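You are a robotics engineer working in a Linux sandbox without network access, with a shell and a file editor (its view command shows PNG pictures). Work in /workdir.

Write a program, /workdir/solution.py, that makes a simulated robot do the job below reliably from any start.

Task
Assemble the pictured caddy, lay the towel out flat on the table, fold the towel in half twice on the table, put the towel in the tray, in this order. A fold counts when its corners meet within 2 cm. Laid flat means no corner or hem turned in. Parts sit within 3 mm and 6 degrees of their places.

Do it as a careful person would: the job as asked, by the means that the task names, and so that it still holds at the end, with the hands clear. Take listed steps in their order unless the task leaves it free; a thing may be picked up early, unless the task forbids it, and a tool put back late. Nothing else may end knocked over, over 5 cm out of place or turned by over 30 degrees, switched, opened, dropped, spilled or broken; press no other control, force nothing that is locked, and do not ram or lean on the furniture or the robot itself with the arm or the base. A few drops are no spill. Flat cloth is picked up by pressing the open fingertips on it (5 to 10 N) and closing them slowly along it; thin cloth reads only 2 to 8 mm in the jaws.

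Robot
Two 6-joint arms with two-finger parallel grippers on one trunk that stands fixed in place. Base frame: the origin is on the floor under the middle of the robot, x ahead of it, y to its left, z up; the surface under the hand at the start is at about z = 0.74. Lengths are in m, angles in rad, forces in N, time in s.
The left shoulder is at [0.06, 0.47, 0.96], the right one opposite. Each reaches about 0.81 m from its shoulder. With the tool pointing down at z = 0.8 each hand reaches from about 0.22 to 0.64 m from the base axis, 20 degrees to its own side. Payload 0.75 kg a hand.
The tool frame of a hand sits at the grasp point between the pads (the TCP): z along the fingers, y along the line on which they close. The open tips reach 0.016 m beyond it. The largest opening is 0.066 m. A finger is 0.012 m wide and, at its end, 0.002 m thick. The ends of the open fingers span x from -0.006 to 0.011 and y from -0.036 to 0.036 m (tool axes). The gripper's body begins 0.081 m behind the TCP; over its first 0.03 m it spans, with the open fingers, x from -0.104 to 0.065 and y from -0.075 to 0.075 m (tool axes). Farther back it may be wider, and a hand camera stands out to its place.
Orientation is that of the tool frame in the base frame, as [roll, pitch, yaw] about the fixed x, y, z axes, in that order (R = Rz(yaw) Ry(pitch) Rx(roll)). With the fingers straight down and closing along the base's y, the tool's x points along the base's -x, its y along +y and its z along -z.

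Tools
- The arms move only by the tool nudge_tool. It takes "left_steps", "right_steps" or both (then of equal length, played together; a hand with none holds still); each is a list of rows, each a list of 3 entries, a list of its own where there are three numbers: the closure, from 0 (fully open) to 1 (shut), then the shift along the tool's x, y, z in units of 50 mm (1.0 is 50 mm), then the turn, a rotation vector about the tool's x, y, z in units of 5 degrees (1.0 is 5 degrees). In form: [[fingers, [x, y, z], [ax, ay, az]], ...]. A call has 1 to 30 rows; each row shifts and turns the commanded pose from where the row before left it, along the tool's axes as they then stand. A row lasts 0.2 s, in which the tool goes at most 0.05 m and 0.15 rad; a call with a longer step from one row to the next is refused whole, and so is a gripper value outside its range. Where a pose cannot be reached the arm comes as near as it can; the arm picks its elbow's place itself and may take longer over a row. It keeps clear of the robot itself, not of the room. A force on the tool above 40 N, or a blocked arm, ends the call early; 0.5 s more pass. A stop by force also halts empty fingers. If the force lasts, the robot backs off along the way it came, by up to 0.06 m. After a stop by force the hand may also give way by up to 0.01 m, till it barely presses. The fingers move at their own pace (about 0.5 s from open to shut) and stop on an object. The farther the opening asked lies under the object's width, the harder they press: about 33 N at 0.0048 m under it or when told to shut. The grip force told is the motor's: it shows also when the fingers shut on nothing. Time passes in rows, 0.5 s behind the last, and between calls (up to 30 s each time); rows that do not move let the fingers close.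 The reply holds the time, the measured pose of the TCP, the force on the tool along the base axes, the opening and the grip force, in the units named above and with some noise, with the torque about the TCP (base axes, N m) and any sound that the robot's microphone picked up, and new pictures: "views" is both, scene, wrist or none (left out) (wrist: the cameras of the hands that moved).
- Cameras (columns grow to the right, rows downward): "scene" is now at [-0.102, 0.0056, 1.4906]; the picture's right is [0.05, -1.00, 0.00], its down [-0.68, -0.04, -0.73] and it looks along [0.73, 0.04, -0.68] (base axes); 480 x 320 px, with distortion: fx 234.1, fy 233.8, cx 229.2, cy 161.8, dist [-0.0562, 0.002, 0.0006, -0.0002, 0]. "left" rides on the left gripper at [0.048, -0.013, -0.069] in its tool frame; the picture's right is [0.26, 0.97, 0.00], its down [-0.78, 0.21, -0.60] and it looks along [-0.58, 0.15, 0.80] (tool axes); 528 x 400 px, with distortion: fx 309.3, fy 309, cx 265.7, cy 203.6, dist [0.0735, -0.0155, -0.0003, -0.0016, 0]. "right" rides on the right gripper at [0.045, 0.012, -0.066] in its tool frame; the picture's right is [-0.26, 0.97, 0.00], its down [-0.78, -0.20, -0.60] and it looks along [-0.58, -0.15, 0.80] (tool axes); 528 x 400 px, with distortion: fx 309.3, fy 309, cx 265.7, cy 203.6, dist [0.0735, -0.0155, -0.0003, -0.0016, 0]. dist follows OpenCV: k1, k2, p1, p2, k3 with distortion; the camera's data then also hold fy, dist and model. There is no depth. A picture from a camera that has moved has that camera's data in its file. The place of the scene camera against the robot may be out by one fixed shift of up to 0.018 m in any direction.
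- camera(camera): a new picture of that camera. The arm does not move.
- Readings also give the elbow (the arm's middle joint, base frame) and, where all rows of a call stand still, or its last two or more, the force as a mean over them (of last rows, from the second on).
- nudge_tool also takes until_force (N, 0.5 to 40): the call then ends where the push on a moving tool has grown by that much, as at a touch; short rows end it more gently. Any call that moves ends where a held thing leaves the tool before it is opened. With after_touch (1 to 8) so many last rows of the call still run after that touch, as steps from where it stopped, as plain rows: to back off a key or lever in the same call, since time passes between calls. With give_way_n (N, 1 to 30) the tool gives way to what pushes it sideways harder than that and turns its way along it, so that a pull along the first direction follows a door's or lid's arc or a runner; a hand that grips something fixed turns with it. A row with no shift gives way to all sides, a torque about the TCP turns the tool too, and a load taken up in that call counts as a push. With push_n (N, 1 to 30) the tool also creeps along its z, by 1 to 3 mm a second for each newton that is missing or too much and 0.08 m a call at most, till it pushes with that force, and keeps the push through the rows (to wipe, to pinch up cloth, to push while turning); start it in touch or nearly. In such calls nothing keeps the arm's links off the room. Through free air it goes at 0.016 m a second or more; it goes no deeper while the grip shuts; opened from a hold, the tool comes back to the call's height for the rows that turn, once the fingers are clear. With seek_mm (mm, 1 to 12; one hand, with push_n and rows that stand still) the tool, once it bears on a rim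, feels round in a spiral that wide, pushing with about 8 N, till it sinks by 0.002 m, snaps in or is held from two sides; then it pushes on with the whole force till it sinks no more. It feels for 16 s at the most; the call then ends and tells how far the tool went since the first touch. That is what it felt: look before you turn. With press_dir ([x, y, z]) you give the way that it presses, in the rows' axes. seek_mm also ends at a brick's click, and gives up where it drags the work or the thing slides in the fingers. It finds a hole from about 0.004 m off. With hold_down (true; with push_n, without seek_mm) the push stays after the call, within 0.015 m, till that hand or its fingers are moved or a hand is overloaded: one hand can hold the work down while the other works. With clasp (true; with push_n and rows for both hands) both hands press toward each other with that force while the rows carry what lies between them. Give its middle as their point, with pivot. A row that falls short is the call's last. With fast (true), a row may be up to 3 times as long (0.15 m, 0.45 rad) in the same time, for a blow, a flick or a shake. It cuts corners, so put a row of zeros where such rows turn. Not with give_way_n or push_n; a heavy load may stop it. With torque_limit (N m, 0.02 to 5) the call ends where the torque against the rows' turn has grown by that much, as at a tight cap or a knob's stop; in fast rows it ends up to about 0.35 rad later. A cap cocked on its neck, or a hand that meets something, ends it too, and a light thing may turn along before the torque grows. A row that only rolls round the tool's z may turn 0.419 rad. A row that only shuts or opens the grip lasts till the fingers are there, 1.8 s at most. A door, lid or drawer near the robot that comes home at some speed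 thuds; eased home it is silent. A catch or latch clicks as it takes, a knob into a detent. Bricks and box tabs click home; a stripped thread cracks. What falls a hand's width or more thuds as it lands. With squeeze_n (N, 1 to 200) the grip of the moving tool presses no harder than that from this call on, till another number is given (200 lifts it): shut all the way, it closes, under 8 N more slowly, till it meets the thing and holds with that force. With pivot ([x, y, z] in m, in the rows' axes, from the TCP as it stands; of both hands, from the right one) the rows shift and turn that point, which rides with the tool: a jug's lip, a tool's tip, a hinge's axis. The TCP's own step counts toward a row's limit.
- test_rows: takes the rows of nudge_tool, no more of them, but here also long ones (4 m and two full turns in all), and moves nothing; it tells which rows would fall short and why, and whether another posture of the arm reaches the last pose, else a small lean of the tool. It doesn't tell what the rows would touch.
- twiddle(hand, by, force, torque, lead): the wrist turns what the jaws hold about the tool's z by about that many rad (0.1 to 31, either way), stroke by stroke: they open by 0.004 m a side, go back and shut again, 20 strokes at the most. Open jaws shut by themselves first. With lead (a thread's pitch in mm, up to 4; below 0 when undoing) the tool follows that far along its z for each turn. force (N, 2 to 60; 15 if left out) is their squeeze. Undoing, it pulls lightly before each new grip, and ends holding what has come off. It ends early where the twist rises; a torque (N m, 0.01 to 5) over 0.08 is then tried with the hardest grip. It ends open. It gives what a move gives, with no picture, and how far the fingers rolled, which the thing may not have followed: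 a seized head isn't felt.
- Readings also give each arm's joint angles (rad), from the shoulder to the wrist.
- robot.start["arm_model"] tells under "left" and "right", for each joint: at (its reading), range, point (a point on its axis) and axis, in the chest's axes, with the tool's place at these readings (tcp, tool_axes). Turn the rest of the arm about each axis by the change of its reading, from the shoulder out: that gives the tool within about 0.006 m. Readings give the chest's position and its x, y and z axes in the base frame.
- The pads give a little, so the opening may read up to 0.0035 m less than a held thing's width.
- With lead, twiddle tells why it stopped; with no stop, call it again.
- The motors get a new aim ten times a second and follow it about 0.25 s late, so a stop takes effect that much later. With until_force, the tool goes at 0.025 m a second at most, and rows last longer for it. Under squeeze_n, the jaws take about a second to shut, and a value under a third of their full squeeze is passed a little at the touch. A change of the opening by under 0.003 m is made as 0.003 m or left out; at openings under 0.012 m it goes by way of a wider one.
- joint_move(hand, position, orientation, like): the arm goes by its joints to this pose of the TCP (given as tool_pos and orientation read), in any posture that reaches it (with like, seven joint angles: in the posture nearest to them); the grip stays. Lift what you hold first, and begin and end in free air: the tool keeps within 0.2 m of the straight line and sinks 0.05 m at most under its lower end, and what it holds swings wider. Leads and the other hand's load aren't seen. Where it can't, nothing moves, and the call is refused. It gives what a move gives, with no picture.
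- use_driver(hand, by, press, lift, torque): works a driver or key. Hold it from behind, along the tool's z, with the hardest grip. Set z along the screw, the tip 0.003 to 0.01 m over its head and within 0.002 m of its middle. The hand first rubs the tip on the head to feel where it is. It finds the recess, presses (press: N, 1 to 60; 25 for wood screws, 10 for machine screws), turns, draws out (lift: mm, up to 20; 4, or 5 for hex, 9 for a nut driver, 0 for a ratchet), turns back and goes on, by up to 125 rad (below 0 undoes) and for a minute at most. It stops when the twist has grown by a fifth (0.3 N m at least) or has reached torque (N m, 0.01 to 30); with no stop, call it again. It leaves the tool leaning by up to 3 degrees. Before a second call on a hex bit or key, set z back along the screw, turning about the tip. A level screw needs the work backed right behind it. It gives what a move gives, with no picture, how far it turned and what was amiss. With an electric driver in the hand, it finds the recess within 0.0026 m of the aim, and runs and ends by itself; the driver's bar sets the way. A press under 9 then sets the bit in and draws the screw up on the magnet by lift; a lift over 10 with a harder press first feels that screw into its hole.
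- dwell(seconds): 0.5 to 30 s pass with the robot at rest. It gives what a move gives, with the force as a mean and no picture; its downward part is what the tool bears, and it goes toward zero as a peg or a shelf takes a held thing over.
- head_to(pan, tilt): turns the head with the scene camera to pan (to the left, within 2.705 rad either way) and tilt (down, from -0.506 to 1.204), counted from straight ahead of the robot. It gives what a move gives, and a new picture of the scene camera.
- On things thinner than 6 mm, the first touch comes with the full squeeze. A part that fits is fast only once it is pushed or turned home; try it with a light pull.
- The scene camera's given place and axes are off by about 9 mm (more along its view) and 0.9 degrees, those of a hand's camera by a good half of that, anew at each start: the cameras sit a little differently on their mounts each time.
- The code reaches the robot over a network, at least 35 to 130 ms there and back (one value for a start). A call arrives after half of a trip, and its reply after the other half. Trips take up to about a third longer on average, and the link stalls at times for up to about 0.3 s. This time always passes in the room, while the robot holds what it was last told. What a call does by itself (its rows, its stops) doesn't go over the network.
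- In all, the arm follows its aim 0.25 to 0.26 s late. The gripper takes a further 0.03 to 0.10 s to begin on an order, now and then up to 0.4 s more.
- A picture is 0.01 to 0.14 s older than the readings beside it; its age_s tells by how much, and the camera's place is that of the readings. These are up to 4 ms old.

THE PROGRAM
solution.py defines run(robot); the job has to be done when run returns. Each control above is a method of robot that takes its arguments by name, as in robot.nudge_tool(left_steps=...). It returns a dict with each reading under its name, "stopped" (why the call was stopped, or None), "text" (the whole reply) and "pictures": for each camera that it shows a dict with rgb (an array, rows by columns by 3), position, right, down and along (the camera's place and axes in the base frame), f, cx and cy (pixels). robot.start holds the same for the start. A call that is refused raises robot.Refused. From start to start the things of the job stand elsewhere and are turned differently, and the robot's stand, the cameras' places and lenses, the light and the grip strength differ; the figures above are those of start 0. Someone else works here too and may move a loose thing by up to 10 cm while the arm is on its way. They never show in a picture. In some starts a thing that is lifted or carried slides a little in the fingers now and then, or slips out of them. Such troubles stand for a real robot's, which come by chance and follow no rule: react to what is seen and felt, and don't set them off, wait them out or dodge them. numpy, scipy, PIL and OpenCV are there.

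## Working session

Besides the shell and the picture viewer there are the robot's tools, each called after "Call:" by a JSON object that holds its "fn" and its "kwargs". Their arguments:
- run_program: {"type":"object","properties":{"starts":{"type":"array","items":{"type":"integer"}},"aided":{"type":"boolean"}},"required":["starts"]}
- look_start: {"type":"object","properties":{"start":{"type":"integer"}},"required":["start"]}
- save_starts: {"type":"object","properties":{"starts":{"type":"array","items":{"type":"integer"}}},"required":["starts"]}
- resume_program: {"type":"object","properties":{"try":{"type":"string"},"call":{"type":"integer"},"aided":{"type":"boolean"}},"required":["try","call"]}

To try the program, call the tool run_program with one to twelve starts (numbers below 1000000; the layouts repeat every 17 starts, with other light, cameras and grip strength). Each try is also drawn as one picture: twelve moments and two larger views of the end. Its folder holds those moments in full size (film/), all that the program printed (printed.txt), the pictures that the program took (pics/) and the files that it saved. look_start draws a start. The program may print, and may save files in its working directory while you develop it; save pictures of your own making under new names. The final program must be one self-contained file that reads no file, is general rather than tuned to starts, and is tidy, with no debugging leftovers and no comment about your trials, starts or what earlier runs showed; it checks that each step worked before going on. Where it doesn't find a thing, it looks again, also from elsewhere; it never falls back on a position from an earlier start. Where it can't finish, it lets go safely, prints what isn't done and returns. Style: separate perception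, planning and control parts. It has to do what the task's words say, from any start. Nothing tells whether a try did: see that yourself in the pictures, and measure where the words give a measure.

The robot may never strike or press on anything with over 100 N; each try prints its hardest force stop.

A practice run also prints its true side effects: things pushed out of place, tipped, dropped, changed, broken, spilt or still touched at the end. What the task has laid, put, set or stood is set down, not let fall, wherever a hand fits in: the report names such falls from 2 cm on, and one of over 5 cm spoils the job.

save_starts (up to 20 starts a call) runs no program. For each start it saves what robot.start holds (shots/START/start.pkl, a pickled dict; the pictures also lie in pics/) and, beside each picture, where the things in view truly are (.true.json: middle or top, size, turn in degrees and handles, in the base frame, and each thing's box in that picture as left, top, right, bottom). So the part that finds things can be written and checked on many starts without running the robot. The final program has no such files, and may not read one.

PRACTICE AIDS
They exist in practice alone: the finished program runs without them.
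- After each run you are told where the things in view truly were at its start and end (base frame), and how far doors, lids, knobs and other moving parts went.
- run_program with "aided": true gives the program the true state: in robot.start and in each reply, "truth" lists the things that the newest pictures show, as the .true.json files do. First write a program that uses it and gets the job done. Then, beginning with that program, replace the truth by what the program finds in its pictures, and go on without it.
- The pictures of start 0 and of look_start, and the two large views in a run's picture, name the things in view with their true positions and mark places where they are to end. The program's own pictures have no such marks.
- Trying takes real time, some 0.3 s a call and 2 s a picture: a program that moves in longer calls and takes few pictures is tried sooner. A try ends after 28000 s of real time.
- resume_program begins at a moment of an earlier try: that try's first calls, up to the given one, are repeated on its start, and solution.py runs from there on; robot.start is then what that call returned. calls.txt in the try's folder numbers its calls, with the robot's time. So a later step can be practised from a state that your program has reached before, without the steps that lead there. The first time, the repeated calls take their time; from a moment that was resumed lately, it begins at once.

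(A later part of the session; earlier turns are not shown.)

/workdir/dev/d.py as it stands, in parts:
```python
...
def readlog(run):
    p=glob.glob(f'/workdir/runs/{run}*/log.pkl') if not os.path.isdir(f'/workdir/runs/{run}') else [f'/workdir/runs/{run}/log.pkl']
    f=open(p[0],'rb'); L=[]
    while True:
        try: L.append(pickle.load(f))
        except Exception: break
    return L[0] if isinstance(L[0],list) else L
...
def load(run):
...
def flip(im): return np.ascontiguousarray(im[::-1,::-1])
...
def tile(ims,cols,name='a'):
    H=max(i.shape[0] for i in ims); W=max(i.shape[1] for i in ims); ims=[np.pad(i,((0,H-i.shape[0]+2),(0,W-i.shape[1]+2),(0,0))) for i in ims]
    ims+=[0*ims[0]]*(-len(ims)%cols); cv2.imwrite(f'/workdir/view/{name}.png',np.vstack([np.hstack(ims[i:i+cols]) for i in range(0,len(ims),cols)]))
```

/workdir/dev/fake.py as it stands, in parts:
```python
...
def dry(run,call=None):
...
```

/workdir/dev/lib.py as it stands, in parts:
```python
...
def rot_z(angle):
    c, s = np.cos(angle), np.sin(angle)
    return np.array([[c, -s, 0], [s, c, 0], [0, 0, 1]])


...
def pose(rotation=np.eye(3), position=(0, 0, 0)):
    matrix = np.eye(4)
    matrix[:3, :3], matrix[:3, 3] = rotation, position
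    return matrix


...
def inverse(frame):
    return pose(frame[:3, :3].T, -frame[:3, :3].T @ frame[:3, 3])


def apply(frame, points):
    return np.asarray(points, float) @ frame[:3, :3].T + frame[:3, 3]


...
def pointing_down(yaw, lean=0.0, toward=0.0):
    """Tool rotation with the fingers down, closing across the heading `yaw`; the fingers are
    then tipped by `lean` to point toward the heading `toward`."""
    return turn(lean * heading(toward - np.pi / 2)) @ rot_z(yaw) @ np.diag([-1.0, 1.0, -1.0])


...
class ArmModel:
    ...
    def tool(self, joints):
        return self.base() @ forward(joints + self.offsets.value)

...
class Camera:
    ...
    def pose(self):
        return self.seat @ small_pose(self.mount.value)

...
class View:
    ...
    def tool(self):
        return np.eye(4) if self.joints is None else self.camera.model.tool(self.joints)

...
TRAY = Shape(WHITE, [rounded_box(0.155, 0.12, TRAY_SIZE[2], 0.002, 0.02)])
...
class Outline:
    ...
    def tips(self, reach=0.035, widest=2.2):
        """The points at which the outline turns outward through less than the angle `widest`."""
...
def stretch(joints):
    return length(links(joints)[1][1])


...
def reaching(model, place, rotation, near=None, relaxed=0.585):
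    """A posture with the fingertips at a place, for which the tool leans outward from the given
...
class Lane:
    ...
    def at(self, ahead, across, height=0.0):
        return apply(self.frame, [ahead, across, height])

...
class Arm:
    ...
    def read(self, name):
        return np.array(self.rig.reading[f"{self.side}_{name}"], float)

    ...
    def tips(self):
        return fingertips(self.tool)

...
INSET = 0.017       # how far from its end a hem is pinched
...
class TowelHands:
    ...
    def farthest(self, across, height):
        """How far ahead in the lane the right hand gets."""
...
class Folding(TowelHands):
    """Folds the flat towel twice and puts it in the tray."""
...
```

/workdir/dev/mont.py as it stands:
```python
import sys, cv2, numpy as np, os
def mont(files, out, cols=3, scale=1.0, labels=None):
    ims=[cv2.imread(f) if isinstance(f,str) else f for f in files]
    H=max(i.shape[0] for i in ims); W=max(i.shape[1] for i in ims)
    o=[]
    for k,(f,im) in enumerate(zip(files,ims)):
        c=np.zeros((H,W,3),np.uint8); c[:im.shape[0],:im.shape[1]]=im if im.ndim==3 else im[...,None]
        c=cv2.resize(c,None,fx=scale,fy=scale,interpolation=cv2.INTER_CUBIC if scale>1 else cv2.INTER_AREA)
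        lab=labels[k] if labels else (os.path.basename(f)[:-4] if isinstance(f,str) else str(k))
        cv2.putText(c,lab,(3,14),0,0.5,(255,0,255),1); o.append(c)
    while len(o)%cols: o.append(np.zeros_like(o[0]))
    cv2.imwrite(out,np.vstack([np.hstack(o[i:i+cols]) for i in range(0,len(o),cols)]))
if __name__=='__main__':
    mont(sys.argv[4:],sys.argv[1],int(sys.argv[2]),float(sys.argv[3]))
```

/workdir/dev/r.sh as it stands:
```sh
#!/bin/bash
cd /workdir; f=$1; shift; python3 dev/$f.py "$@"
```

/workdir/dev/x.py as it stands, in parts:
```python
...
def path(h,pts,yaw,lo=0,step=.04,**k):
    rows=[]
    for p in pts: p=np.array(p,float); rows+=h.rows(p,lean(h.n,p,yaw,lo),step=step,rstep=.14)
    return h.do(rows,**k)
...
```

```bash
cd /workdir; cat dev/fake.py; cat dev/t52.py; for s in 20 21 23 26 27; do echo == $s; grep -E -A14 "^FLAT" runs/048_start$s/notes.txt | grep -E "FLAT|sheet|HALF" | cut -c1-170;  grep -E -B3 "^TURNED" runs/048_start$s/notes.txt | cut -c1-170; done
```

```text
# kinematic dry run: a robot that reaches every command exactly, to test planning code without the simulator
from d import *
import lib
OLD=Arm.joints,Arm.width,Arm.read
def dry(run,call=None):
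    Arm.joints,Arm.width,Arm.read=OLD
    rig,V,T=load(run); w=rig.w; J={a:resting_posture(a.side) for a in (rig.left,rig.right)}
    Arm.joints=property(lambda s:J[s]); Arm.width=property(lambda s:max(.002,s.opening)); Arm.read=lambda s,n:np.array([0,0,20.])
    def play(*ms,look=False,**o):
        for m in ms:
            Q=np.array([s[0] for s in m.steps]); jump=np.abs(np.diff(Q,axis=0)).max()
            if jump>(.6 if o.get('fast') else .3): print('   jump',m.arm.side,round(jump,2),(i:=np.abs(np.diff(Q,axis=0)).max(1).argmax()),len(Q),Q[i].round(2),Q[i+1].round(2),fingertips(m.arm.model.tool(Q[i])))
            J[m.arm],m.arm.opening,m.arm.press=m.steps[-1]
        rig.time+=max(len(m.steps) for m in ms)*.2+1
        return [None]*len(ms)
    def grip(arms,op,rows,**o):
        for a in arms: a.opening=op
    rig.play=play; rig.grip=grip; rig.time=0; rig.J=J; rig.look=lambda:None
    return rig,w
class Rect:
    "stands for an outline: a rectangle"
    def __init__(s,c): s.c=np.array(c)[:,:2]; s.poly=np.float32(s.c*1000)
    def border(s,inner,inward):
        P=inner[:2]+np.arange(.02,-.07,-.001)[:,None]*heading(inward)[:2]; k=[i for i,p in enumerate(P) if cv2.pointPolygonTest(s.poly,tuple(p*1000),False)>0]
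        return P[k[-1]] if k else inner[:2]
    def corner(s,near,*a): return s.c[np.linalg.norm(s.c-near[:2],axis=1).argmin()]
    def edge(s,m,o,*a): return m[:2],heading(o+np.pi/2)[:2]
def sheet(lane,a0,a1,c0,c1):
    class S: pass
    s=S(); s.corners=np.array([lane.at(*p)[:2] for p in ((a0,c1),(a0,c0),(a1,c0),(a1,c1))]); s.yaw=lane.yaw; s.sides=np.array([c1-c0,a1-a0]*2); s.outline=Rect(s.corners); return s
if __name__=='__main__':
    for n in (sys.argv[1:] or (0,1,2,3,4,5,8,16)):
        rig,w=dry(f'026_start{n}'); S=Spreading(w); F=Folding(w); L,R=rig.left,rig.right; lane=S.lane; print('==',n)
        cur=[None]; Arm.width=property(lambda s:max(.0045,s.opening))
        def closely(s,poses):
            rig.play(*[a.plan().swing(backed_off(a.model,T,.12),.25,opening=OPENING) for a,T in poses.items()]); return [cur[0]]*len(poses)
        TowelHands.look_closely=closely; lib.Outline=lambda *a:type('O',(),{'far_corners':lambda s,g,y:g})(); Folding.outline=lambda s:cur[0]
        def step(name,f):
            try: f(); print('  ',name,'ok',round(rig.time),[(lane.local(a.tips).round(3).tolist(),round(np.degrees(np.arccos(min(1,-a.tool[2,2]))))) for a in (L,R)])
            except Failure as e: print('  ',name,'FAIL',e)
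        def rest():
            w.rest(L,R); L.opening=R.opening=OPENING
        s=sheet(lane,.06,.3,0,.468); cur[0]=s.outline
        step('side',lambda:S.take_side(s.outline,s.corners[:2])); step('fling',lambda:S.fling_flat(.43)); rest()
        S.take_side(s.outline,s.corners[:2]); step('hem',lambda:S.turn_hem_in(.43)); rest()
        s=sheet(lane,.035,.365,0,.468); cur[0]=s.outline; step('fold1',lambda:F.fold(s,1)); rest()
        s=sheet(lane,.035,.2,0,.468); step('turn',lambda:F.turn_strip(s))
        c=lane.local(R.tips)[1]-.047
        rest(); s=sheet(lane,.03,.498,c,c+.165); cur[0]=s.outline; step('fold2',lambda:F.fold(s,2))
        far=lane.local(R.tips)[0]; s=sheet(lane,far-.234,far,c,c+.165); rest(); step('packet',lambda:F.turn_packet(s)); rest()
        s=sheet(lane,.04,.21,.037,.272); cur[0]=s.outline; step('tray',lambda:F.put_in_tray(s)); print('     in tray',[apply(inverse(w.tray.pose()),a.tips).round(3) for a in (L,R)]); rest()
# t52.py RUN[,RUN..] pattern [scale] [cols]: scene pictures at the notes that match a pattern, with the true corners
from d import *
import re,glob
ims=[]; sc=float(sys.argv[3]) if len(sys.argv)>3 else 1
for run in [d.split('/')[-1] for r in sys.argv[1].split(',') for d in sorted(glob.glob(f'/workdir/runs/{r}' if '_' in r else f'/workdir/runs/{r}_*'))]:
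    L=readlog(run)
    for line in open(f'/workdir/runs/{run}/notes.txt'):
        m=re.search(r'# (\d+)',line)
        if not m or not re.search(sys.argv[2],line): continue
        i=next(i for i in range(int(m[1]),-1,-1) if 'scene' in L[i][2].get('pictures',{})); p=L[i][2]['pictures']['scene']
        x0,y0=20,70; im=cv2.resize(np.ascontiguousarray(p['rgb'][y0:y0+170,x0:x0+260,::-1]),None,fx=sc,fy=sc,interpolation=cv2.INTER_CUBIC)
        t=[t for t in L[i][2].get('truth',[]) if t['name']=='towel']
        for k,c in enumerate(t[0]['own_corners'] if t else []):
            d=np.array(c)-p['position']; u=np.array([d@p['right'],d@p['down']])/(d@p['along']); u*=1-.056*u@u
            cv2.putText(im,str(k),tuple(((u*p['f']+[p['cx']-x0,p['cy']-y0])*sc+[-3,4]).astype(int)),0,.35,(255,0,0))
        cv2.putText(im,f'{run.split("start")[1]} #{i} {line.split()[0][:6]}',(2,11),0,.4,(0,255,255)); ims.append(im)
tile(ims,int(sys.argv[4]) if len(sys.argv)>4 else 6)
== 20
FLAT # 156 t 405 01,23 [329, 292] max 562 0.94
  sheet [488, 172, 472, 166] yaw 1 flaw 6 blunt [4, 4, 3, 4] ang [91, 87, 99, 93] area 0.52
HALF # 183 t 461 01,23 [11, 9] max 470 0.52
  sheet [167, 465, 169, 487] yaw 5 flaw 7 blunt [3, 3, 4, 11] ang [93, 89, 95, 73] area 0.52
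HALF # 183 t 461 01,23 [11, 9] max 470 0.52
survey # 197 t 514 [[291, 100, 7], [289, 94, 2], [752, 146, 1], [747, 151, 3]] open 0.5 top 0.757
  sheet [167, 465, 169, 487] yaw 5 flaw 7 blunt [3, 3, 4, 11] ang [93, 89, 95, 73] area 0.52
TURNED # 197 t 514 01,23 [8, 7] max 466 0.5
== 21
FLAT # 193 t 448 01,23 [335, 329] max 577 0.99
  sheet [480, 170, 476, 169] yaw 1 flaw 7 blunt [7, 5, 4, 6] ang [82, 89, 97, 81] area 0.51
HALF # 218 t 499 01,23 [17, 16] max 472 0.52
  sheet [170, 471, 166, 474] yaw 8 flaw 4 blunt [5, 4, 5, 6] ang [92, 92, 90, 87] area 0.51
HALF # 218 t 499 01,23 [17, 16] max 472 0.52
survey # 232 t 549 [[278, 76, 1], [289, 84, 12], [741, 147, 14], [739, 145, 1]] open 0.52 top 0.754
  sheet [170, 471, 166, 474] yaw 8 flaw 4 blunt [5, 4, 5, 6] ang [92, 92, 90, 87] area 0.51
TURNED # 232 t 549 01,23 [17, 13] max 469 0.52
== 23
FLAT # 96 t 252 01,23 [334, 328] max 569 0.99
  sheet [479, 167, 477, 154] yaw 2 flaw 11 blunt [6, 4, 5, 5] ang [77, 90, 96, 75] area 0.51
HALF # 123 t 302 01,23 [7, 14] max 471 0.51
  sheet [170, 470, 168, 477] yaw 11 flaw 14 blunt [3, 4, 6, 9] ang [91, 97, 91, 66] area 0.51
HALF # 123 t 302 01,23 [7, 14] max 471 0.51
survey # 137 t 340 [[289, 73, 1], [291, 77, 7], [739, 146, 11], [745, 163, 1]] open 0.51 top 0.759
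  sheet [170, 470, 168, 477] yaw 11 flaw 14 blunt [3, 4, 6, 9] ang [91, 97, 91, 66] area 0.51
TURNED # 137 t 340 01,23 [7, 21] max 465 0.51
== 26
FLAT # 106 t 265 01,23 [333, 325] max 573 0.98
  sheet [480, 142, 479, 160] yaw 2 flaw 17 blunt [7, 5, 5, 5] ang [81, 91, 94, 91] area 0.5
HALF # 129 t 314 01,23 [4, 6] max 473 0.49
  sheet [171, 453, 164, 464] yaw 8 flaw 15 blunt [4, 5, 5, 2] ang [97, 94, 97, 106] area 0.5
HALF # 129 t 314 01,23 [4, 6] max 473 0.49
survey # 142 t 358 [[299, 72, 4], [300, 67, 3], [747, 120, 1], [741, 120, 3]] open 0.5 top 0.757
  sheet [171, 453, 164, 464] yaw 8 flaw 15 blunt [4, 5, 5, 2] ang [97, 94, 97, 106] area 0.5
TURNED # 142 t 358 01,23 [5, 6] max 451 0.5
== 27
FLAT # 147 t 342 01,23 [273, 326] max 570 0.94
  sheet [482, 167, 477, 170] yaw 4 flaw 10 blunt [9, 5, 3, 3] ang [72, 89, 100, 110] area 0.5
HALF # 171 t 395 01,23 [19, 15] max 470 0.5
  sheet [171, 443, 181, 466] yaw 10 flaw 25 blunt [6, 3, 5, 9] ang [93, 102, 95, 59] area 0.51
HALF # 171 t 395 01,23 [19, 15] max 470 0.5
survey # 184 t 440 [[336, 37, 1], [341, 20, 5], [787, 101, 1], [795, 154, 1]] open 0.5 top 0.76
  sheet [171, 443, 181, 466] yaw 10 flaw 25 blunt [6, 3, 5, 9] ang [93, 102, 95, 59] area 0.51
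TURNED # 184 t 440 01,23 [18, 54] max 474 0.5
```

```bash
cd /workdir; dev/r.sh t52 048 '^(HALF|TURNED)' 1.5 4; cat dev/t56.py dev/t62.py; cat dev/d.py
```

```text
# t56.py RUN_startK:call[:side] ... : the last hand picture taken in a move before a call, with its close-up outline
from d import *
ims=[]; cache={}
for a in sys.argv[1:]:
    run,call=a.split(':')[:2]; run='048_start'+run if run.isdigit() else run
    if run not in cache: cache[run]=load(run),readlog(run)
    (rig,V,T),L=cache[run]; w=rig.w
    i=next(i for i in range(int(call),0,-1) if L[i][0]=='nudge_tool' and L[i][2].get('pictures'))
    for side in ('left','right'):
        for v in V[side]:
            if v.call!=i or (a.count(':')==2 and a[-1]!=side[0]): continue
            tool=getattr(rig,side).model.tool(v.joints); p=apply(tool,[-.04,0,.136]); c=apply(w.toMine,v.truth['towel']['own_corners'])
            ch=Chart(p-.12,p+.12,.001)
            try: o=Outline([v],ch,w); im=drawtips(o,[v],1.25,c[:,:2])
            except Failure as e: im=flip(cv2.resize(topview([v],ch),None,fx=1.25,fy=1.25))
            raw=cv2.resize(bgr(v),None,fx=.75,fy=.75); cv2.putText(raw,f'{a} #{i}',(2,11),0,.4,(0,255,255)); ims.append(np.hstack([raw,im[:300]]))
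tile(ims,2)
# t62.py RUN pattern: the hand picture that follows each matching note
from d import *
import re
ims=[]; sc=float(sys.argv[3]) if len(sys.argv)>3 else .7
for run in [d.split('/')[-1] for r in sys.argv[1].split(',') for d in sorted(glob.glob(f'/workdir/runs/{r}' if '_' in r else f'/workdir/runs/{r}_*'))]:
    L=readlog(run)
    for line in open(f'/workdir/runs/{run}/notes.txt'):
        m=re.search(r'# (\d+)',line)
        if not m or not re.search(sys.argv[2],line): continue
        i=next((i for i in range(int(m[1]),len(L)) if L[i][0]=='nudge_tool' and L[i][2].get('pictures')),None)
        if i is None: continue
        for p in L[i][2]['pictures'].values():
            im=cv2.resize(flip(p['rgb'][...,::-1]),None,fx=sc,fy=sc,interpolation=cv2.INTER_AREA); cv2.putText(im,f'{run.split("start")[1]} #{i} {line.split()[0][:6]}',(2,11),0,.4,(0,255,255)); ims.append(im)
tile(ims,int(sys.argv[4]) if len(sys.argv)>4 else 4)
from lib import *
import pickle,glob,json,time,os,sys
from mont import mont
np.set_printoptions(precision=3,suppress=True,linewidth=200)
def readlog(run):
    p=glob.glob(f'/workdir/runs/{run}*/log.pkl') if not os.path.isdir(f'/workdir/runs/{run}') else [f'/workdir/runs/{run}/log.pkl']
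    f=open(p[0],'rb'); L=[]
    while True:
        try: L.append(pickle.load(f))
        except Exception: break
    return L[0] if isinstance(L[0],list) else L
class Rb: pass
def load(run):
    L=readlog(run); r=Rb(); r.start=L[0][2]; num=(run if 'start' in run else glob.glob(f'/workdir/runs/{run}*')[0]).split('start')[-1]; k0=f'/workdir/dev/cache/start_{num}.pkl'
    if r.start['t']>0: r.start=pickle.load(open(k0 if os.path.exists(k0) else f'/workdir/shots/{num}/start.pkl','rb'))
    rig=Rig(r); w=rig.w=Workplace(rig)
    if os.path.exists(f'/workdir/dev/cache/h{num}.pkl') and int(run[:3])>19:
        vals,poses,w.toMine,rig.camera.seat,rig.camera.wood=pickle.load(open(f'/workdir/dev/cache/h{num}.pkl','rb'))
    else: vals,poses,w.toMine=pickle.load(open(f'/workdir/dev/cache/{num}.pkl','rb'))
    for u,v in zip(rig.left.model.unknowns+rig.right.model.unknowns+[rig.camera.mount],vals): u.value[:]=v
    w.tray,w.near_edge,w.left_edge=[Body(s,p) for s,p in zip((TRAY,TABLE_EDGE,TABLE_EDGE),poses)]
    V={'scene':[],'left':[],'right':[]}; T={}
    for i,(n,k,rep) in enumerate(L):
        rig.reading.update(rep); T={**T,**{t['name']:t for t in rep.get('truth',[])}}
        for c,p in rep.get('pictures',{}).items():
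            v=View(rig.camera,p) if c=='scene' else getattr(rig,c).view(p); v.call=i; v.truth=T; V[c].append(v)
    return rig,V,T
def bgr(v,sc=1,mask=False):
    im=np.ascontiguousarray(v.rgb[...,::-1]).copy()
    if mask: im[~v.clear]=im[~v.clear]//2+np.uint8([70,0,0])
    return cv2.resize(im,None,fx=sc,fy=sc,interpolation=cv2.INTER_CUBIC)
def dots(im,uv,col=(0,0,255),sc=1,r=1.):
    for u in uv:
        if abs(u).max()<3000: cv2.circle(im,tuple(np.round(((u+.5)*sc-.5)*16).astype(int)),int(r*16),col,-1,cv2.LINE_AA,4)
    return im
def show(v,matches,sc=1,mask=True):
    im=bgr(v,sc,mask)
    for e in matches:
        if e.view is v and len(e.points):
            ok=(abs(e.residuals())<1.3)&(e.weights>0); uv=v.camera.project(apply(e.relative(),e.points))
            dots(im,uv[ok],(0,200,0),sc); dots(im,uv[~ok],(0,0,255),sc)
    return im
def tpose(t,off=0):
    return pose(rot_z(np.radians(t['yaw'])+off),point(t['centre'],t['foot_top_z'][0]))
def crop(v,P,half,sc):
    u=v.project(np.array(P,float)); M=np.float32([[sc,0,(half-u[0]+.5)*sc-.5],[0,sc,(half-u[1]+.5)*sc-.5]])
    return cv2.warpAffine(bgr(v),M,(int(2*half*sc),)*2,flags=cv2.INTER_CUBIC),lambda uv:uv@M[:,:2].T+M[:,2]
def bestviews(views,P,n,r=.03):
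    sc=[]
    for v in views:
        uv=v.project(np.array(P)+circle(r,0)); sc.append(lookup(v.clear,uv).mean()**4/length(v.eye()-P))
    return [views[i] for i in np.argsort(sc)[::-1][:n]]
class Replay:
    class Refused(Exception): pass
    def __init__(s,run): s.L=readlog(run); s.start=s.L[0][2]; s.i=0; s.n=0; s.truth={t['name']:t for r in s.L for t in r[2].get('truth',[])}
    def __getattr__(s,n):
        def f(**k):
            s.i+=1
            assert s.L[s.i][0]==n,(s.i,n,s.L[s.i][0])
            while n=='nudge_tool' and 'views' in k and not s.L[s.i][2].get('pictures'): s.i+=1
            return s.L[s.i][2]
        return f

def topview(views,chart,z=.742):
    return np.uint8(np.dstack([chart.merge(views,[v.smooth[...,c] for v in views],z)[0] for c in (2,1,0)]))
def flip(im): return np.ascontiguousarray(im[::-1,::-1])
def drawtips(o,views,sc=1,truth=None,tips=None):
    im=cv2.resize(topview(views,o.chart),None,fx=sc,fy=sc); c=o.chart.cells
    dots(im,c(o.contour[o.sure])[::3],(0,255,0),sc,.6); dots(im,c(o.contour[~o.sure])[::3],(255,0,0),sc,.6)
    for t in (o.tips() if tips is None else tips): dots(im,c([t.inside(d) for d in (0,.004,.008,.012)]),(0,0,0),sc,1.5)
    if truth is not None: dots(im,c(truth),(255,0,255),sc,2)
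    return flip(im)
def tile(ims,cols,name='a'):
    H=max(i.shape[0] for i in ims); W=max(i.shape[1] for i in ims); ims=[np.pad(i,((0,H-i.shape[0]+2),(0,W-i.shape[1]+2),(0,0))) for i in ims]
    ims+=[0*ims[0]]*(-len(ims)%cols); cv2.imwrite(f'/workdir/view/{name}.png',np.vstack([np.hstack(ims[i:i+cols]) for i in range(0,len(ims),cols)]))
```

View /workdir/view/a.png

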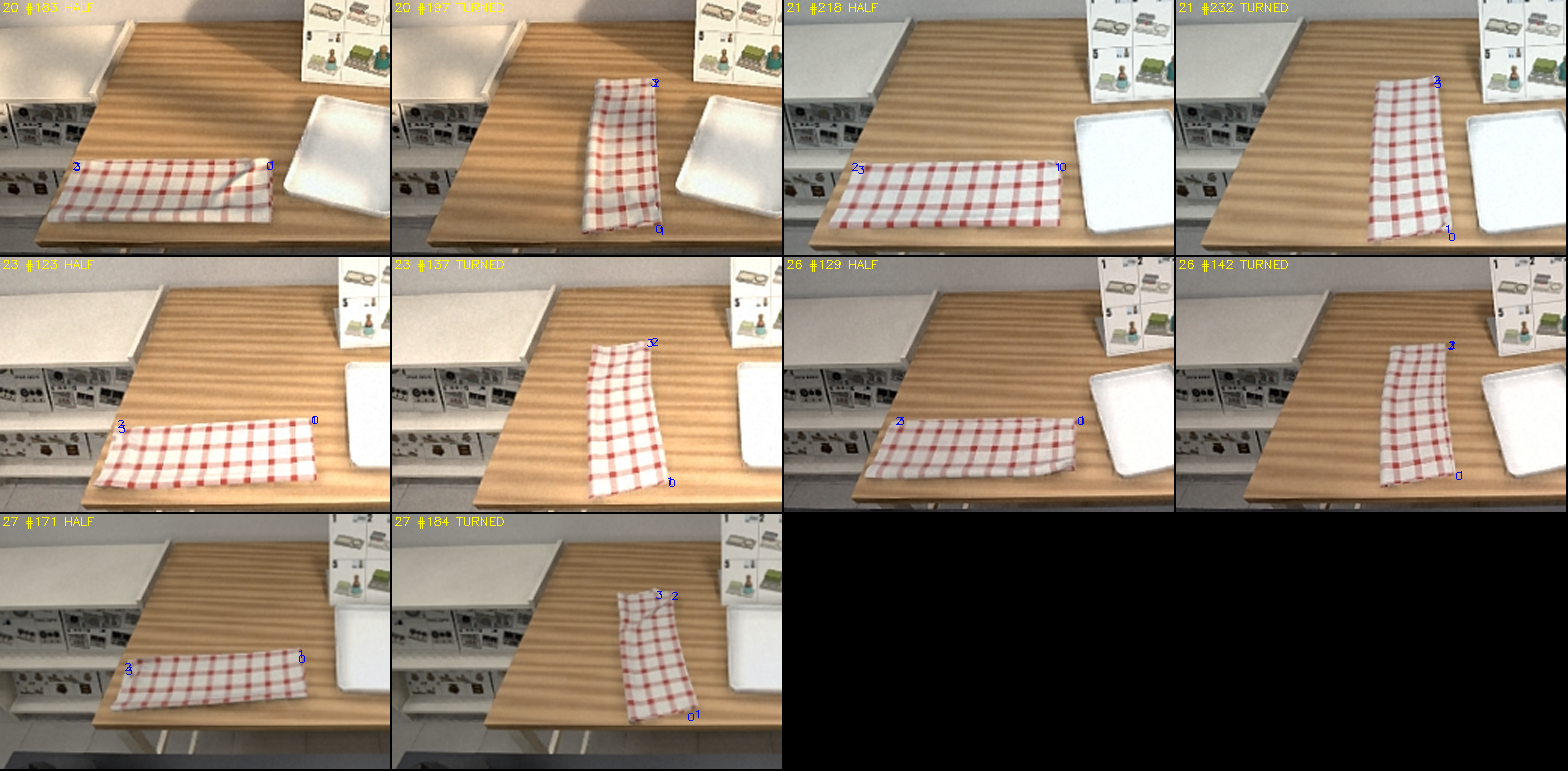

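```bash
cd /workdir; cat > dev/t65.py <<'E'
from fake import *
for n in [int(d.split('start')[1]) for d in sorted(glob.glob('/workdir/runs/048_*'))]+[12,13,14,15,16]:
    rs=sorted(glob.glob(f'/workdir/runs/0[2-4]?_start{n}'))
    if not rs or not os.path.exists(f'/workdir/dev/cache/h{n}.pkl'): print(n,'none'); continue
    rig,w=dry(rs[-1].split('/')[-1]); F=Folding(w); lane=F.lane; L,R=F.arms
    border=next((a for a in np.arange(0.25,-.05,-0.01) if F.farthest(a+INSET,0.007)>0.25),None)
    out=[]
    for side in (0,.04):
      for ob in (0,.15,.3):
        goal=lane.at(.095,border+.047)
        for lever in np.arange(.45,.2,-.005):
            j=reaching(L.model,goal+rot_z(lane.yaw+ob)@[lever,.035-side,0],pointing_down(-.6))
            if j is not None and stretch(j)<.597: break
        out.append(round(lever*1000))
    tr=apply(inverse(lane.frame)@w.tray.pose(),TRAY.solids[0])[:,:2]
    print(n,n%17,'lane',lane.frame[:2,3],round(lane.width,3),'border',round(border,2),'far@.02,.1,.2',[round(F.farthest(a,.007),3) for a in (.02,.1,.2)],out,'tray ahead',tr[:,0].min().round(2),'left',tr[:,1].max().round(2),'yaw',round(np.degrees(w.tray.yaw)))
E
dev/r.sh t65
```

```text
17 0 lane [ 0.241 -0.007] 0.49 border 0.11 far@.02,.1,.2 [np.float64(0.34), np.float64(0.28), np.float64(0.145)] [395, 430, 450, 380, 410, 445] tray ahead 0.06 left -0.06 yaw -6
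18 1 lane [0.294 0.033] 0.502 border 0.01 far@.02,.1,.2 [np.float64(0.27), np.float64(0.18), 0.1] [320, 350, 395, 275, 325, 365] tray ahead 0.07 left -0.03 yaw 13
19 2 lane [ 0.244 -0.006] 0.49 border 0.09 far@.02,.1,.2 [np.float64(0.34), np.float64(0.27), np.float64(0.135)] [395, 430, 450, 375, 405, 450] tray ahead 0.02 left -0.06 yaw 1
20 3 lane [0.248 0.098] 0.488 border -0.01 far@.02,.1,.2 [np.float64(0.24), np.float64(0.11), 0.1] [390, 425, 450, 370, 400, 440] tray ahead 0.05 left -0.03 yaw -16
21 4 lane [0.243 0.084] 0.498 border 0.01 far@.02,.1,.2 [np.float64(0.26), np.float64(0.135), 0.1] [395, 430, 450, 375, 405, 450] tray ahead 0.02 left -0.03 yaw 7
22 5 lane [ 0.296 -0.051] 0.49 border 0.11 far@.02,.1,.2 [np.float64(0.33), np.float64(0.275), np.float64(0.17)] [330, 360, 405, 305, 335, 375] tray ahead 0.07 left -0.06 yaw -10
23 6 lane [ 0.243 -0.005] 0.49 border 0.11 far@.02,.1,.2 [np.float64(0.34), np.float64(0.275), np.float64(0.135)] [395, 430, 450, 380, 410, 445] tray ahead 0.07 left -0.08 yaw -2
24 7 lane [ 0.293 -0.002] 0.49 border 0.05 far@.02,.1,.2 [np.float64(0.295), np.float64(0.22), 0.1] [315, 350, 390, 290, 320, 360] tray ahead 0.06 left -0.08 yaw -4
25 8 lane [0.248 0.038] 0.5 border 0.05 far@.02,.1,.2 [np.float64(0.31), np.float64(0.215), 0.1] [385, 420, 450, 365, 395, 435] tray ahead 0.06 left -0.03 yaw 11
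26 9 lane [0.246 0.038] 0.5 border 0.05 far@.02,.1,.2 [np.float64(0.31), np.float64(0.22), 0.1] [390, 425, 450, 370, 400, 440] tray ahead 0.04 left -0.03 yaw 12
27 10 lane [0.295 0.02 ] 0.517 border 0.03 far@.02,.1,.2 [np.float64(0.28), np.float64(0.195), 0.1] [320, 355, 395, 295, 325, 365] tray ahead 0.08 left -0.07 yaw -2
28 11 lane [ 0.255 -0.004] 0.49 border 0.08 far@.02,.1,.2 [np.float64(0.33), np.float64(0.255), np.float64(0.125)] [375, 410, 450, 355, 385, 425] tray ahead 0.05 left -0.06 yaw 3
12 12 lane [0.242 0.033] 0.555 border 0.06 far@.02,.1,.2 [np.float64(0.325), np.float64(0.235), 0.1] [390, 425, 450, 370, 405, 440] tray ahead 0.04 left -0.03 yaw -1
13 13 lane [ 0.243 -0.002] 0.49 border 0.11 far@.02,.1,.2 [np.float64(0.34), np.float64(0.285), np.float64(0.125)] [395, 425, 450, 375, 405, 445] tray ahead 0.06 left -0.09 yaw -4
14 14 lane [0.292 0.02 ] 0.518 border 0.02 far@.02,.1,.2 [np.float64(0.275), np.float64(0.19), 0.1] [320, 355, 395, 295, 325, 365] tray ahead 0.12 left -0.05 yaw 0
15 15 lane [ 0.242 -0.102] 0.49 border 0.2 far@.02,.1,.2 [np.float64(0.34), np.float64(0.34), np.float64(0.285)] [395, 430, 450, 375, 410, 445] tray ahead 0.09 left -0.06 yaw -8
16 16 lane [ 0.295 -0.056] 0.49 border 0.12 far@.02,.1,.2 [np.float64(0.335), np.float64(0.29), np.float64(0.17)] [330, 360, 400, 305, 335, 375] tray ahead 0.04 left -0.08 yaw -7
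```

```bash
cd /workdir; cat > dev/t66.py <<'E'
from d import *
for run,a,b in (('048_start21',218,232),('048_start27',171,184),('048_start23',123,137)):
    rig,V,T=load(run); L=readlog(run); print(run)
    for i in range(a,b+1):
        n,k,r=L[i]; rig.reading.update(r)
        if n=='nudge_tool' and min(rig.left.tips[2],rig.right.tips[2])<.76: print(i,round(r['t']),len(k.get('left_steps',k.get('right_steps'))),[(np.round(x.tips*1000).astype(int).tolist(),x.read('ft_force').round().tolist(),round(np.degrees(np.arccos(-x.tool[2,2])))) for x in (rig.left,rig.right)])
        t=[t for t in r.get('truth',[]) if t['name']=='towel']
        if t and n=='camera': print('    truth',np.round(apply(rig.w.toMine,t[0]['own_corners'])*1000).astype(int).tolist())
E
dev/r.sh t66
```

```text
048_start21
    truth [[452, 81, 741], [446, 92, 752], [439, 553, 755], [442, 547, 741]]
223 527 10 [([362, 506, 743], [1.0, -0.0, 4.0], 1), ([400, 127, 742], [3.0, 4.0, 4.0], 30)]
224 529 5 [([359, 505, 741], [2.0, 0.0, 5.0], 1), ([400, 127, 742], [7.0, 11.0, 9.0], 30)]
225 530 5 [([358, 505, 739], [4.0, 1.0, 10.0], 1), ([400, 127, 742], [6.0, 9.0, 8.0], 30)]
226 537 28 [([695, 178, 741], [2.0, -1.0, 0.0], 33), ([314, 142, 742], [6.0, 10.0, -2.0], 23)]
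227 537 1 [([695, 177, 741], [1.0, -1.0, -1.0], 33), ([314, 142, 742], [5.0, 9.0, -2.0], 23)]
    truth [[278, 76, 741], [289, 84, 752], [741, 147, 754], [739, 145, 741]]
048_start27
    truth [[517, 34, 741], [535, 37, 745], [481, 500, 755], [477, 502, 741]]
176 420 10 [([420, 415, 742], [-1.0, -1.0, 4.0], 1), ([483, 76, 743], [5.0, 7.0, 5.0], 30)]
177 422 5 [([420, 415, 742], [6.0, -1.0, 13.0], 1), ([482, 76, 743], [-4.0, -6.0, 8.0], 30)]
178 428 29 [([708, 121, 745], [7.0, -3.0, -1.0], 50), ([366, 86, 744], [-6.0, -13.0, -0.0], 15)]
179 429 1 [([708, 121, 745], [6.0, -2.0, -1.0], 50), ([366, 86, 744], [-6.0, -11.0, -1.0], 15)]
    truth [[336, 37, 741], [341, 20, 745], [787, 101, 741], [795, 154, 741]]
048_start23
    truth [[459, -4, 741], [456, -2, 747], [439, 464, 753], [432, 466, 741]]
128 319 9 [([360, 421, 744], [3.0, 0.0, 6.0], 1), ([409, 38, 741], [-2.0, -2.0, 6.0], 11)]
129 320 5 [([356, 422, 743], [-0.0, 0.0, 5.0], 1), ([409, 38, 741], [2.0, 5.0, 10.0], 11)]
130 322 5 [([355, 422, 743], [2.0, -1.0, 10.0], 1), ([409, 38, 741], [3.0, 4.0, 8.0], 11)]
131 328 28 [([693, 180, 745], [-8.0, 4.0, 0.0], 33), ([315, 144, 743], [7.0, 18.0, 1.0], 23)]
132 329 1 [([693, 180, 745], [-6.0, 3.0, 0.0], 33), ([315, 144, 743], [7.0, 16.0, 0.0], 23)]
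    truth [[289, 73, 741], [291, 77, 747], [739, 146, 751], [745, 163, 741]]
```

```bash
cd /workdir; for s in 20 26; do grep -A22 "^TURNED" runs/048_start$s/notes.txt | cut -c1-200 | grep -v "^  File\|^    " ; done; cat > dev/t67.py <<'E'
# t67.py RUN:from:to ... all pictures between calls
from d import *
ims=[]
for a in sys.argv[1:]:
    run,i0,i1=a.split(':')[:3]; only=(a.split(':')+['slr'])[3]; L=readlog(run)
    for i in range(int(i0),min(int(i1)+1,len(L))):
        for c,p in L[i][2].get('pictures',{}).items():
            if c[0] not in only: continue
            im=p['rgb'][...,::-1]; im=cv2.resize(np.ascontiguousarray(im[60:260,20:300]),None,fx=1.4,fy=1.4,interpolation=cv2.INTER_CUBIC) if c=='scene' else cv2.resize(flip(im),None,fx=.72,fy=.72,interpolation=cv2.INTER_AREA)
            cv2.putText(im,f'{run.split("start")[1]} #{i} {c}',(2,11),0,.4,(0,255,255)); ims.append(im)
tile(ims,4)
E
dev/r.sh t67 048_start20:205:230:s 048_start26:150:175:s; grep -n "class View" -A75 src/20_fit.py
```

```text
TURNED # 197 t 514 01,23 [8, 7] max 466 0.5
  pinch # 207 l 2 at [276, 249] ax 171 lean 6 w 0.0022 c 0 [15, -145, 10] []
  pinch # 208 r 2 at [290, 120] ax -171 lean 32 w 0.003 c 1 [0, -21, 4] [[2, -17, 13]]
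Traceback (most recent call last):
<run_path>.Failure: an edge of the towel is hidden

wall 1823 cpu 33
TURNED # 142 t 358 01,23 [5, 6] max 451 0.5
  pinch # 152 l 2 at [278, 222] ax 164 lean 6 w 0.0027 c 0 [28, -143, 7] []
  pinch # 153 r 2 at [303, 92] ax -170 lean 32 w 0.0024 c 0 [0, -17, 10] [[3, -20, 2]]
Traceback (most recent call last):
<run_path>.Failure: a place on the towel is out of reach

wall 1312 cpu 23
97:class View:
98-    """One picture. Its pose follows the calibration of the camera that took it."""
99-
100-    def __init__(self, camera, picture, joints=None, width=None):
101-        self.camera, self.joints, self.width = camera, joints, width
102-        self.rgb = picture["rgb"]
103-        self.smooth = cv2.GaussianBlur(self.rgb.astype(np.float32), (0, 0), 0.8)
104-        self.tones = tones(self.smooth) - camera.wood
105-        if camera.wood.any():
106-            self.tones[(self.smooth[..., 0] > 248) & (self.smooth[..., 2] > 200), :2] = WHITE  # overexposed
107-        self.clear = self.unhidden()
108-
109-    def tool(self):
110-        return np.eye(4) if self.joints is None else self.camera.model.tool(self.joints)
111-
112-    def pose(self):
113-        return self.tool() @ self.camera.pose()
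114-
115-    def eye(self):
116-        return self.pose()[:3, 3]
117-
118-    def project(self, points):
119-        """Pixels of points in the base frame; those behind the camera land far outside."""
120-        local = apply(inverse(self.pose()), points)
121-        return np.where(local[..., 2:] > 0.005, self.camera.project(local), -1e4)
122-
123-    def rays(self, pixels):
124-        return self.camera.rays(pixels) @ self.pose()[:3, :3].T
125-
126-    def on_level(self, pixels, z):
127-        rays, eye = self.rays(pixels), self.eye()
128-        return eye + rays * ((z - eye[2]) / np.minimum(rays[:, 2:], -1e-6))
129-
130-    def unhidden(self):
131-        """Mask of the pixels that show neither the black arms nor this hand's fingers."""
132-        value = cv2.GaussianBlur(self.rgb.max(2), (0, 0), 1.0)
133-        dark = (value < 0.27 * np.percentile(value, 90)) & (self.tones[..., 0] > -0.5)
134-        hidden = grown(shrunk(dark, 2 if self.joints is None else 5), 2 if self.joints is None else 5)
135-        hidden = hidden.astype(np.uint8)
136-        if self.joints is not None:
137-            for side in (1, -1):
138-                back, end, inner = finger_lines(np.sign(self.camera.seat[1, 3]), side)
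139-                points = np.vstack([back, end, inner, 2 * back[0] - back[1], 2 * inner[1] - inner[0]])
140-                fill_hull(hidden, self.project(apply(self.tool(), points + [0, side * self.width / 2, 0])))
141-        hidden[[0, 1, -1]] = hidden[:, [0, -1]] = 1
142-        return ~grown(hidden, 2 if self.joints is None else 4)
143-
144-    def likeness(self, colour, tolerance):
145-        """From 1 where a pixel has this colour to 0 where it is far from it."""
146-        offset = (self.tones[..., :2] - np.float32(colour)) / tolerance
147-        return np.exp(-0.5 * (offset**2).sum(2))
148-
149-
150-def wood_tone(view):
151-    """The colour of the table top in this picture: the commonest warm colour on it."""
152-    grid = np.stack(np.meshgrid(np.arange(0.33, 0.75, 0.005), np.arange(-0.9, 0.36, 0.005), [TABLE]), -1)
153-    pixels = view.project(grid.reshape(-1, 3))
154-    colours = sample(view.tones, pixels[lookup(view.clear, pixels)][None])[0, :, :2]
155-    centre = np.median(colours[colours[:, 0] > np.percentile(colours[:, 0], 70)], 0)
156-    for _ in range(4):
157-        centre = colours[np.linalg.norm(colours - centre, axis=1) < 0.1].mean(0)
158-    return np.float32([*centre, 0])
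159-
160-
161-class Shape:
162-    """A thing's form: convex solids that make its outline, and rims that show inside it. The
163-    solids of a shape without rims are stacked along z, and their outlines show on each other."""
164-
165-    def __init__(self, colour, solids, rims=()):
166-        self.colour, self.solids, self.rims = colour, solids, rims
167-        self.points = np.vstack(solids or [np.zeros(3)])
168-        self.middle = (self.points.min(0) + self.points.max(0)) / 2
169-
170-    def foreign(self, colours):
171-        """How unlike this thing some colours are; a thing without a colour is black."""
172-        if self.colour is None:
```

View /workdir/view/a.png

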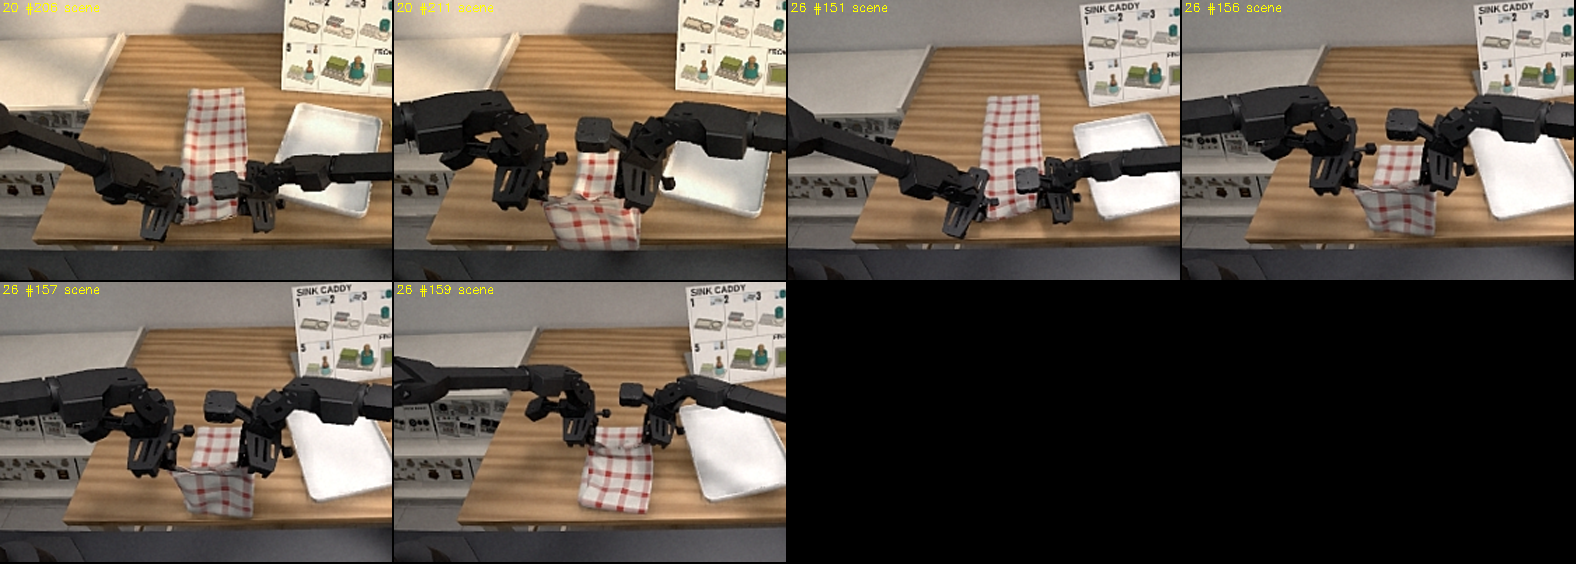

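```bash
cd /workdir; for s in 17 18 19 20 21 22 23 24 25 26 27 28; do echo -n "$s: "; awk '/^FLAT/{print "FLAT"; exit} /^survey/{printf "[t%s o%s", $5, $(NF-2); printf "] "} /^  hem/{printf "hem%s/%s%s%s%s ", $2,$4,$5,$6,substr($7,1,1)} /^MOVE/{printf "%s ", toupper($2)} /^RETRY/{printf "RETRY(%s %s %s %s) ", $4,$5,$6,$NF} /^diagonal/{printf "diag "} /^trail/{printf "trail "}' runs/048_start$s/notes.txt | cut -c1-900; echo; done | grep -v '^$'; dev/r.sh t52 048_start18,048_start28,048_start21,048_start25 '^survey' 1 6
```

```text
17: [t90 o0.25] trail diag RETRY(a tip of take_tip) [t245 o0.19] trail diag hem489/70[69,128]F RETRY(the towel did upper_peak) [t330 o0.32] hem507/11[78,88]F trail diag hem404/27[110,93]F TURN [t448 o0.46] hem349/74[103,158]F trail diag RETRY(a tip of take_tip) [t595 o0.19] RETRY(a move ended play) [t666 o0.16] trail RETRY(the towel is tip_toward) [t728 o0.16] 
18: [t80 o0.25] trail diag TURN [t208 o0.72] hem428/12[150,88]F TURN [t289 o0.68] hem419/31[107,90]F TURN [t330 o0.66] hem413/9[150,136]F TURN [t390 o0.68] hem389/16[142,103]F trail diag hem456/40[109,96]F TURN [t506 o0.68] hem421/5[144,116]F TURN [t544 o0.64] hem460/15[99,101]F TURN [t598 o0.72] hem454/6[82,94]T FLING [t640 o0.97] hem453/9[87,90]F TURN [t674 o0.74] hem476/9[108,101]F 
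19: [t82 o0.24] trail diag TURN [t192 o0.71] hem462/4[124,94]F TURN [t234 o0.75] hem471/5[100,84]T FLING [t276 o0.99] FLAT
20: [t82 o0.24] trail diag TURN [t220 o0.78] hem469/5[90,98]T FLING [t271 o0.99] hem464/4[82,112]T FLING [t319 o0.99] hem470/5[91,98]T TURN [t360 o0.73] hem474/2[106,92]T FLING [t405 o0.94] FLAT
21: [t85 o0.3] trail diag TURN [t202 o0.72] hem462/13[92,133]F RETRY(a move ended play) [t292 o0.71] hem463/14[95,126]F RETRY(a move ended play) [t332 o0.71] hem462/7[94,108]T FLING [t402 o0.99] hem456/4[93,87]T FLING [t448 o0.99] FLAT
22: [t87 o0.23] trail RETRY(a place on pinch_pose) [t147 o0.19] RETRY(no posture from survey_postures) [t147 o0.19] RETRY(no posture from survey_postures) [t147 o0.19] RETRY(no posture from survey_postures) [t147 o0.19] RETRY(no posture from survey_postures) [t147 o0.19] RETRY(no posture from survey_postures) [t147 o0.19] RETRY(no posture from survey_postures) [t147 o0.19] RETRY(no posture from survey_postures) [t147 o0.19] RETRY(no posture from survey_postures) [t147 o0.19] RETRY(no posture from survey_postures) [t147 o0.19] RETRY(no posture from survey_postures) [t147 o0.19] RETRY(no posture from survey_postures) [t147 o0.19] RETRY(no posture from survey_postures) [t147 o0.19] RETRY(no posture from survey_postures) [t147 o0.19] RETRY(no posture from survey_postures) [t147 o0.19] RETRY(no posture from survey_postures) [t147 o0.19] RETRY(no posture from survey_postures) [t147 o0.19] RETRY(no
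23: [t88 o0.26] trail diag TURN [t210 o0.73] hem474/3[95,84]T FLING [t252 o0.99] FLAT
24: [t88 o0.28] trail diag TURN [t202 o0.72] hem463/2[91,95]T RETRY(the towel is tip_toward) [t215 o0.72] hem463/3[91,96]T FLING [t256 o0.94] hem468/4[94,101]T TURN [t294 o0.75] hem477/10[120,90]F RETRY(the towel is tip_toward) [t306 o0.75] hem482/10[122,91]F RETRY(the towel is tip_toward) [t318 o0.75] hem483/10[119,92]F trail diag hem316/22[134,134]F TURN [t438 o0.78] hem462/5[100,91]T RETRY(the towel is tip_toward) [t452 o0.78] hem461/4[99,93]T RETRY(the towel is tip_toward) [t464 o0.78] hem462/5[101,92]T RETRY(the towel is tip_toward) [t477 o0.78] hem462/4[99,91]T RETRY(the towel is tip_toward) [t490 o0.78] hem462/4[102,91]T RETRY(the towel is tip_toward) [t503 o0.78] hem462/4[101,91]T RETRY(the towel is tip_toward) [t516 o0.78] hem462/5[101,92]T RETRY(the towel is tip_toward) [t529 o0.78] hem462/5[101,92]T trail diag hem436/11[65,141]F TURN [t668 o0.74] hem478/9[121,89]F RETRY(the towel 
25: [t80 o0.28] trail trail diag TURN [t254 o0.61] trail diag RETRY(the towel did upper_peak) [t348 o0.39] trail trail diag TURN [t515 o0.3] trail trail 
26: [t91 o0.27] trail diag TURN [t220 o0.8] hem471/6[99,85]T FLING [t265 o0.98] FLAT
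27: [t84 o0.23] RETRY(a tip of take_tip) [t164 o0.26] trail diag TURN [t271 o0.71] hem473/3[97,93]T FLING [t342 o0.94] FLAT
28: [t82 o0.25] trail diag hem304/31[104,127]F TURN [t214 o0.73] hem470/14[119,114]F TURN [t247 o0.69] hem437/6[103,139]F TURN [t285 o0.71] hem472/13[91,102]F TURN [t325 o0.71] hem434/4[108,137]F trail trail diag hem322/28[120,94]F TURN [t466 o0.31] hem463/41[108,108]F RETRY(a tip of take_tip) [t534 o0.31] hem415/13[104,103]F trail diag hem335/25[118,100]F RETRY(a tip of take_tip) [t676 o0.23] 
```

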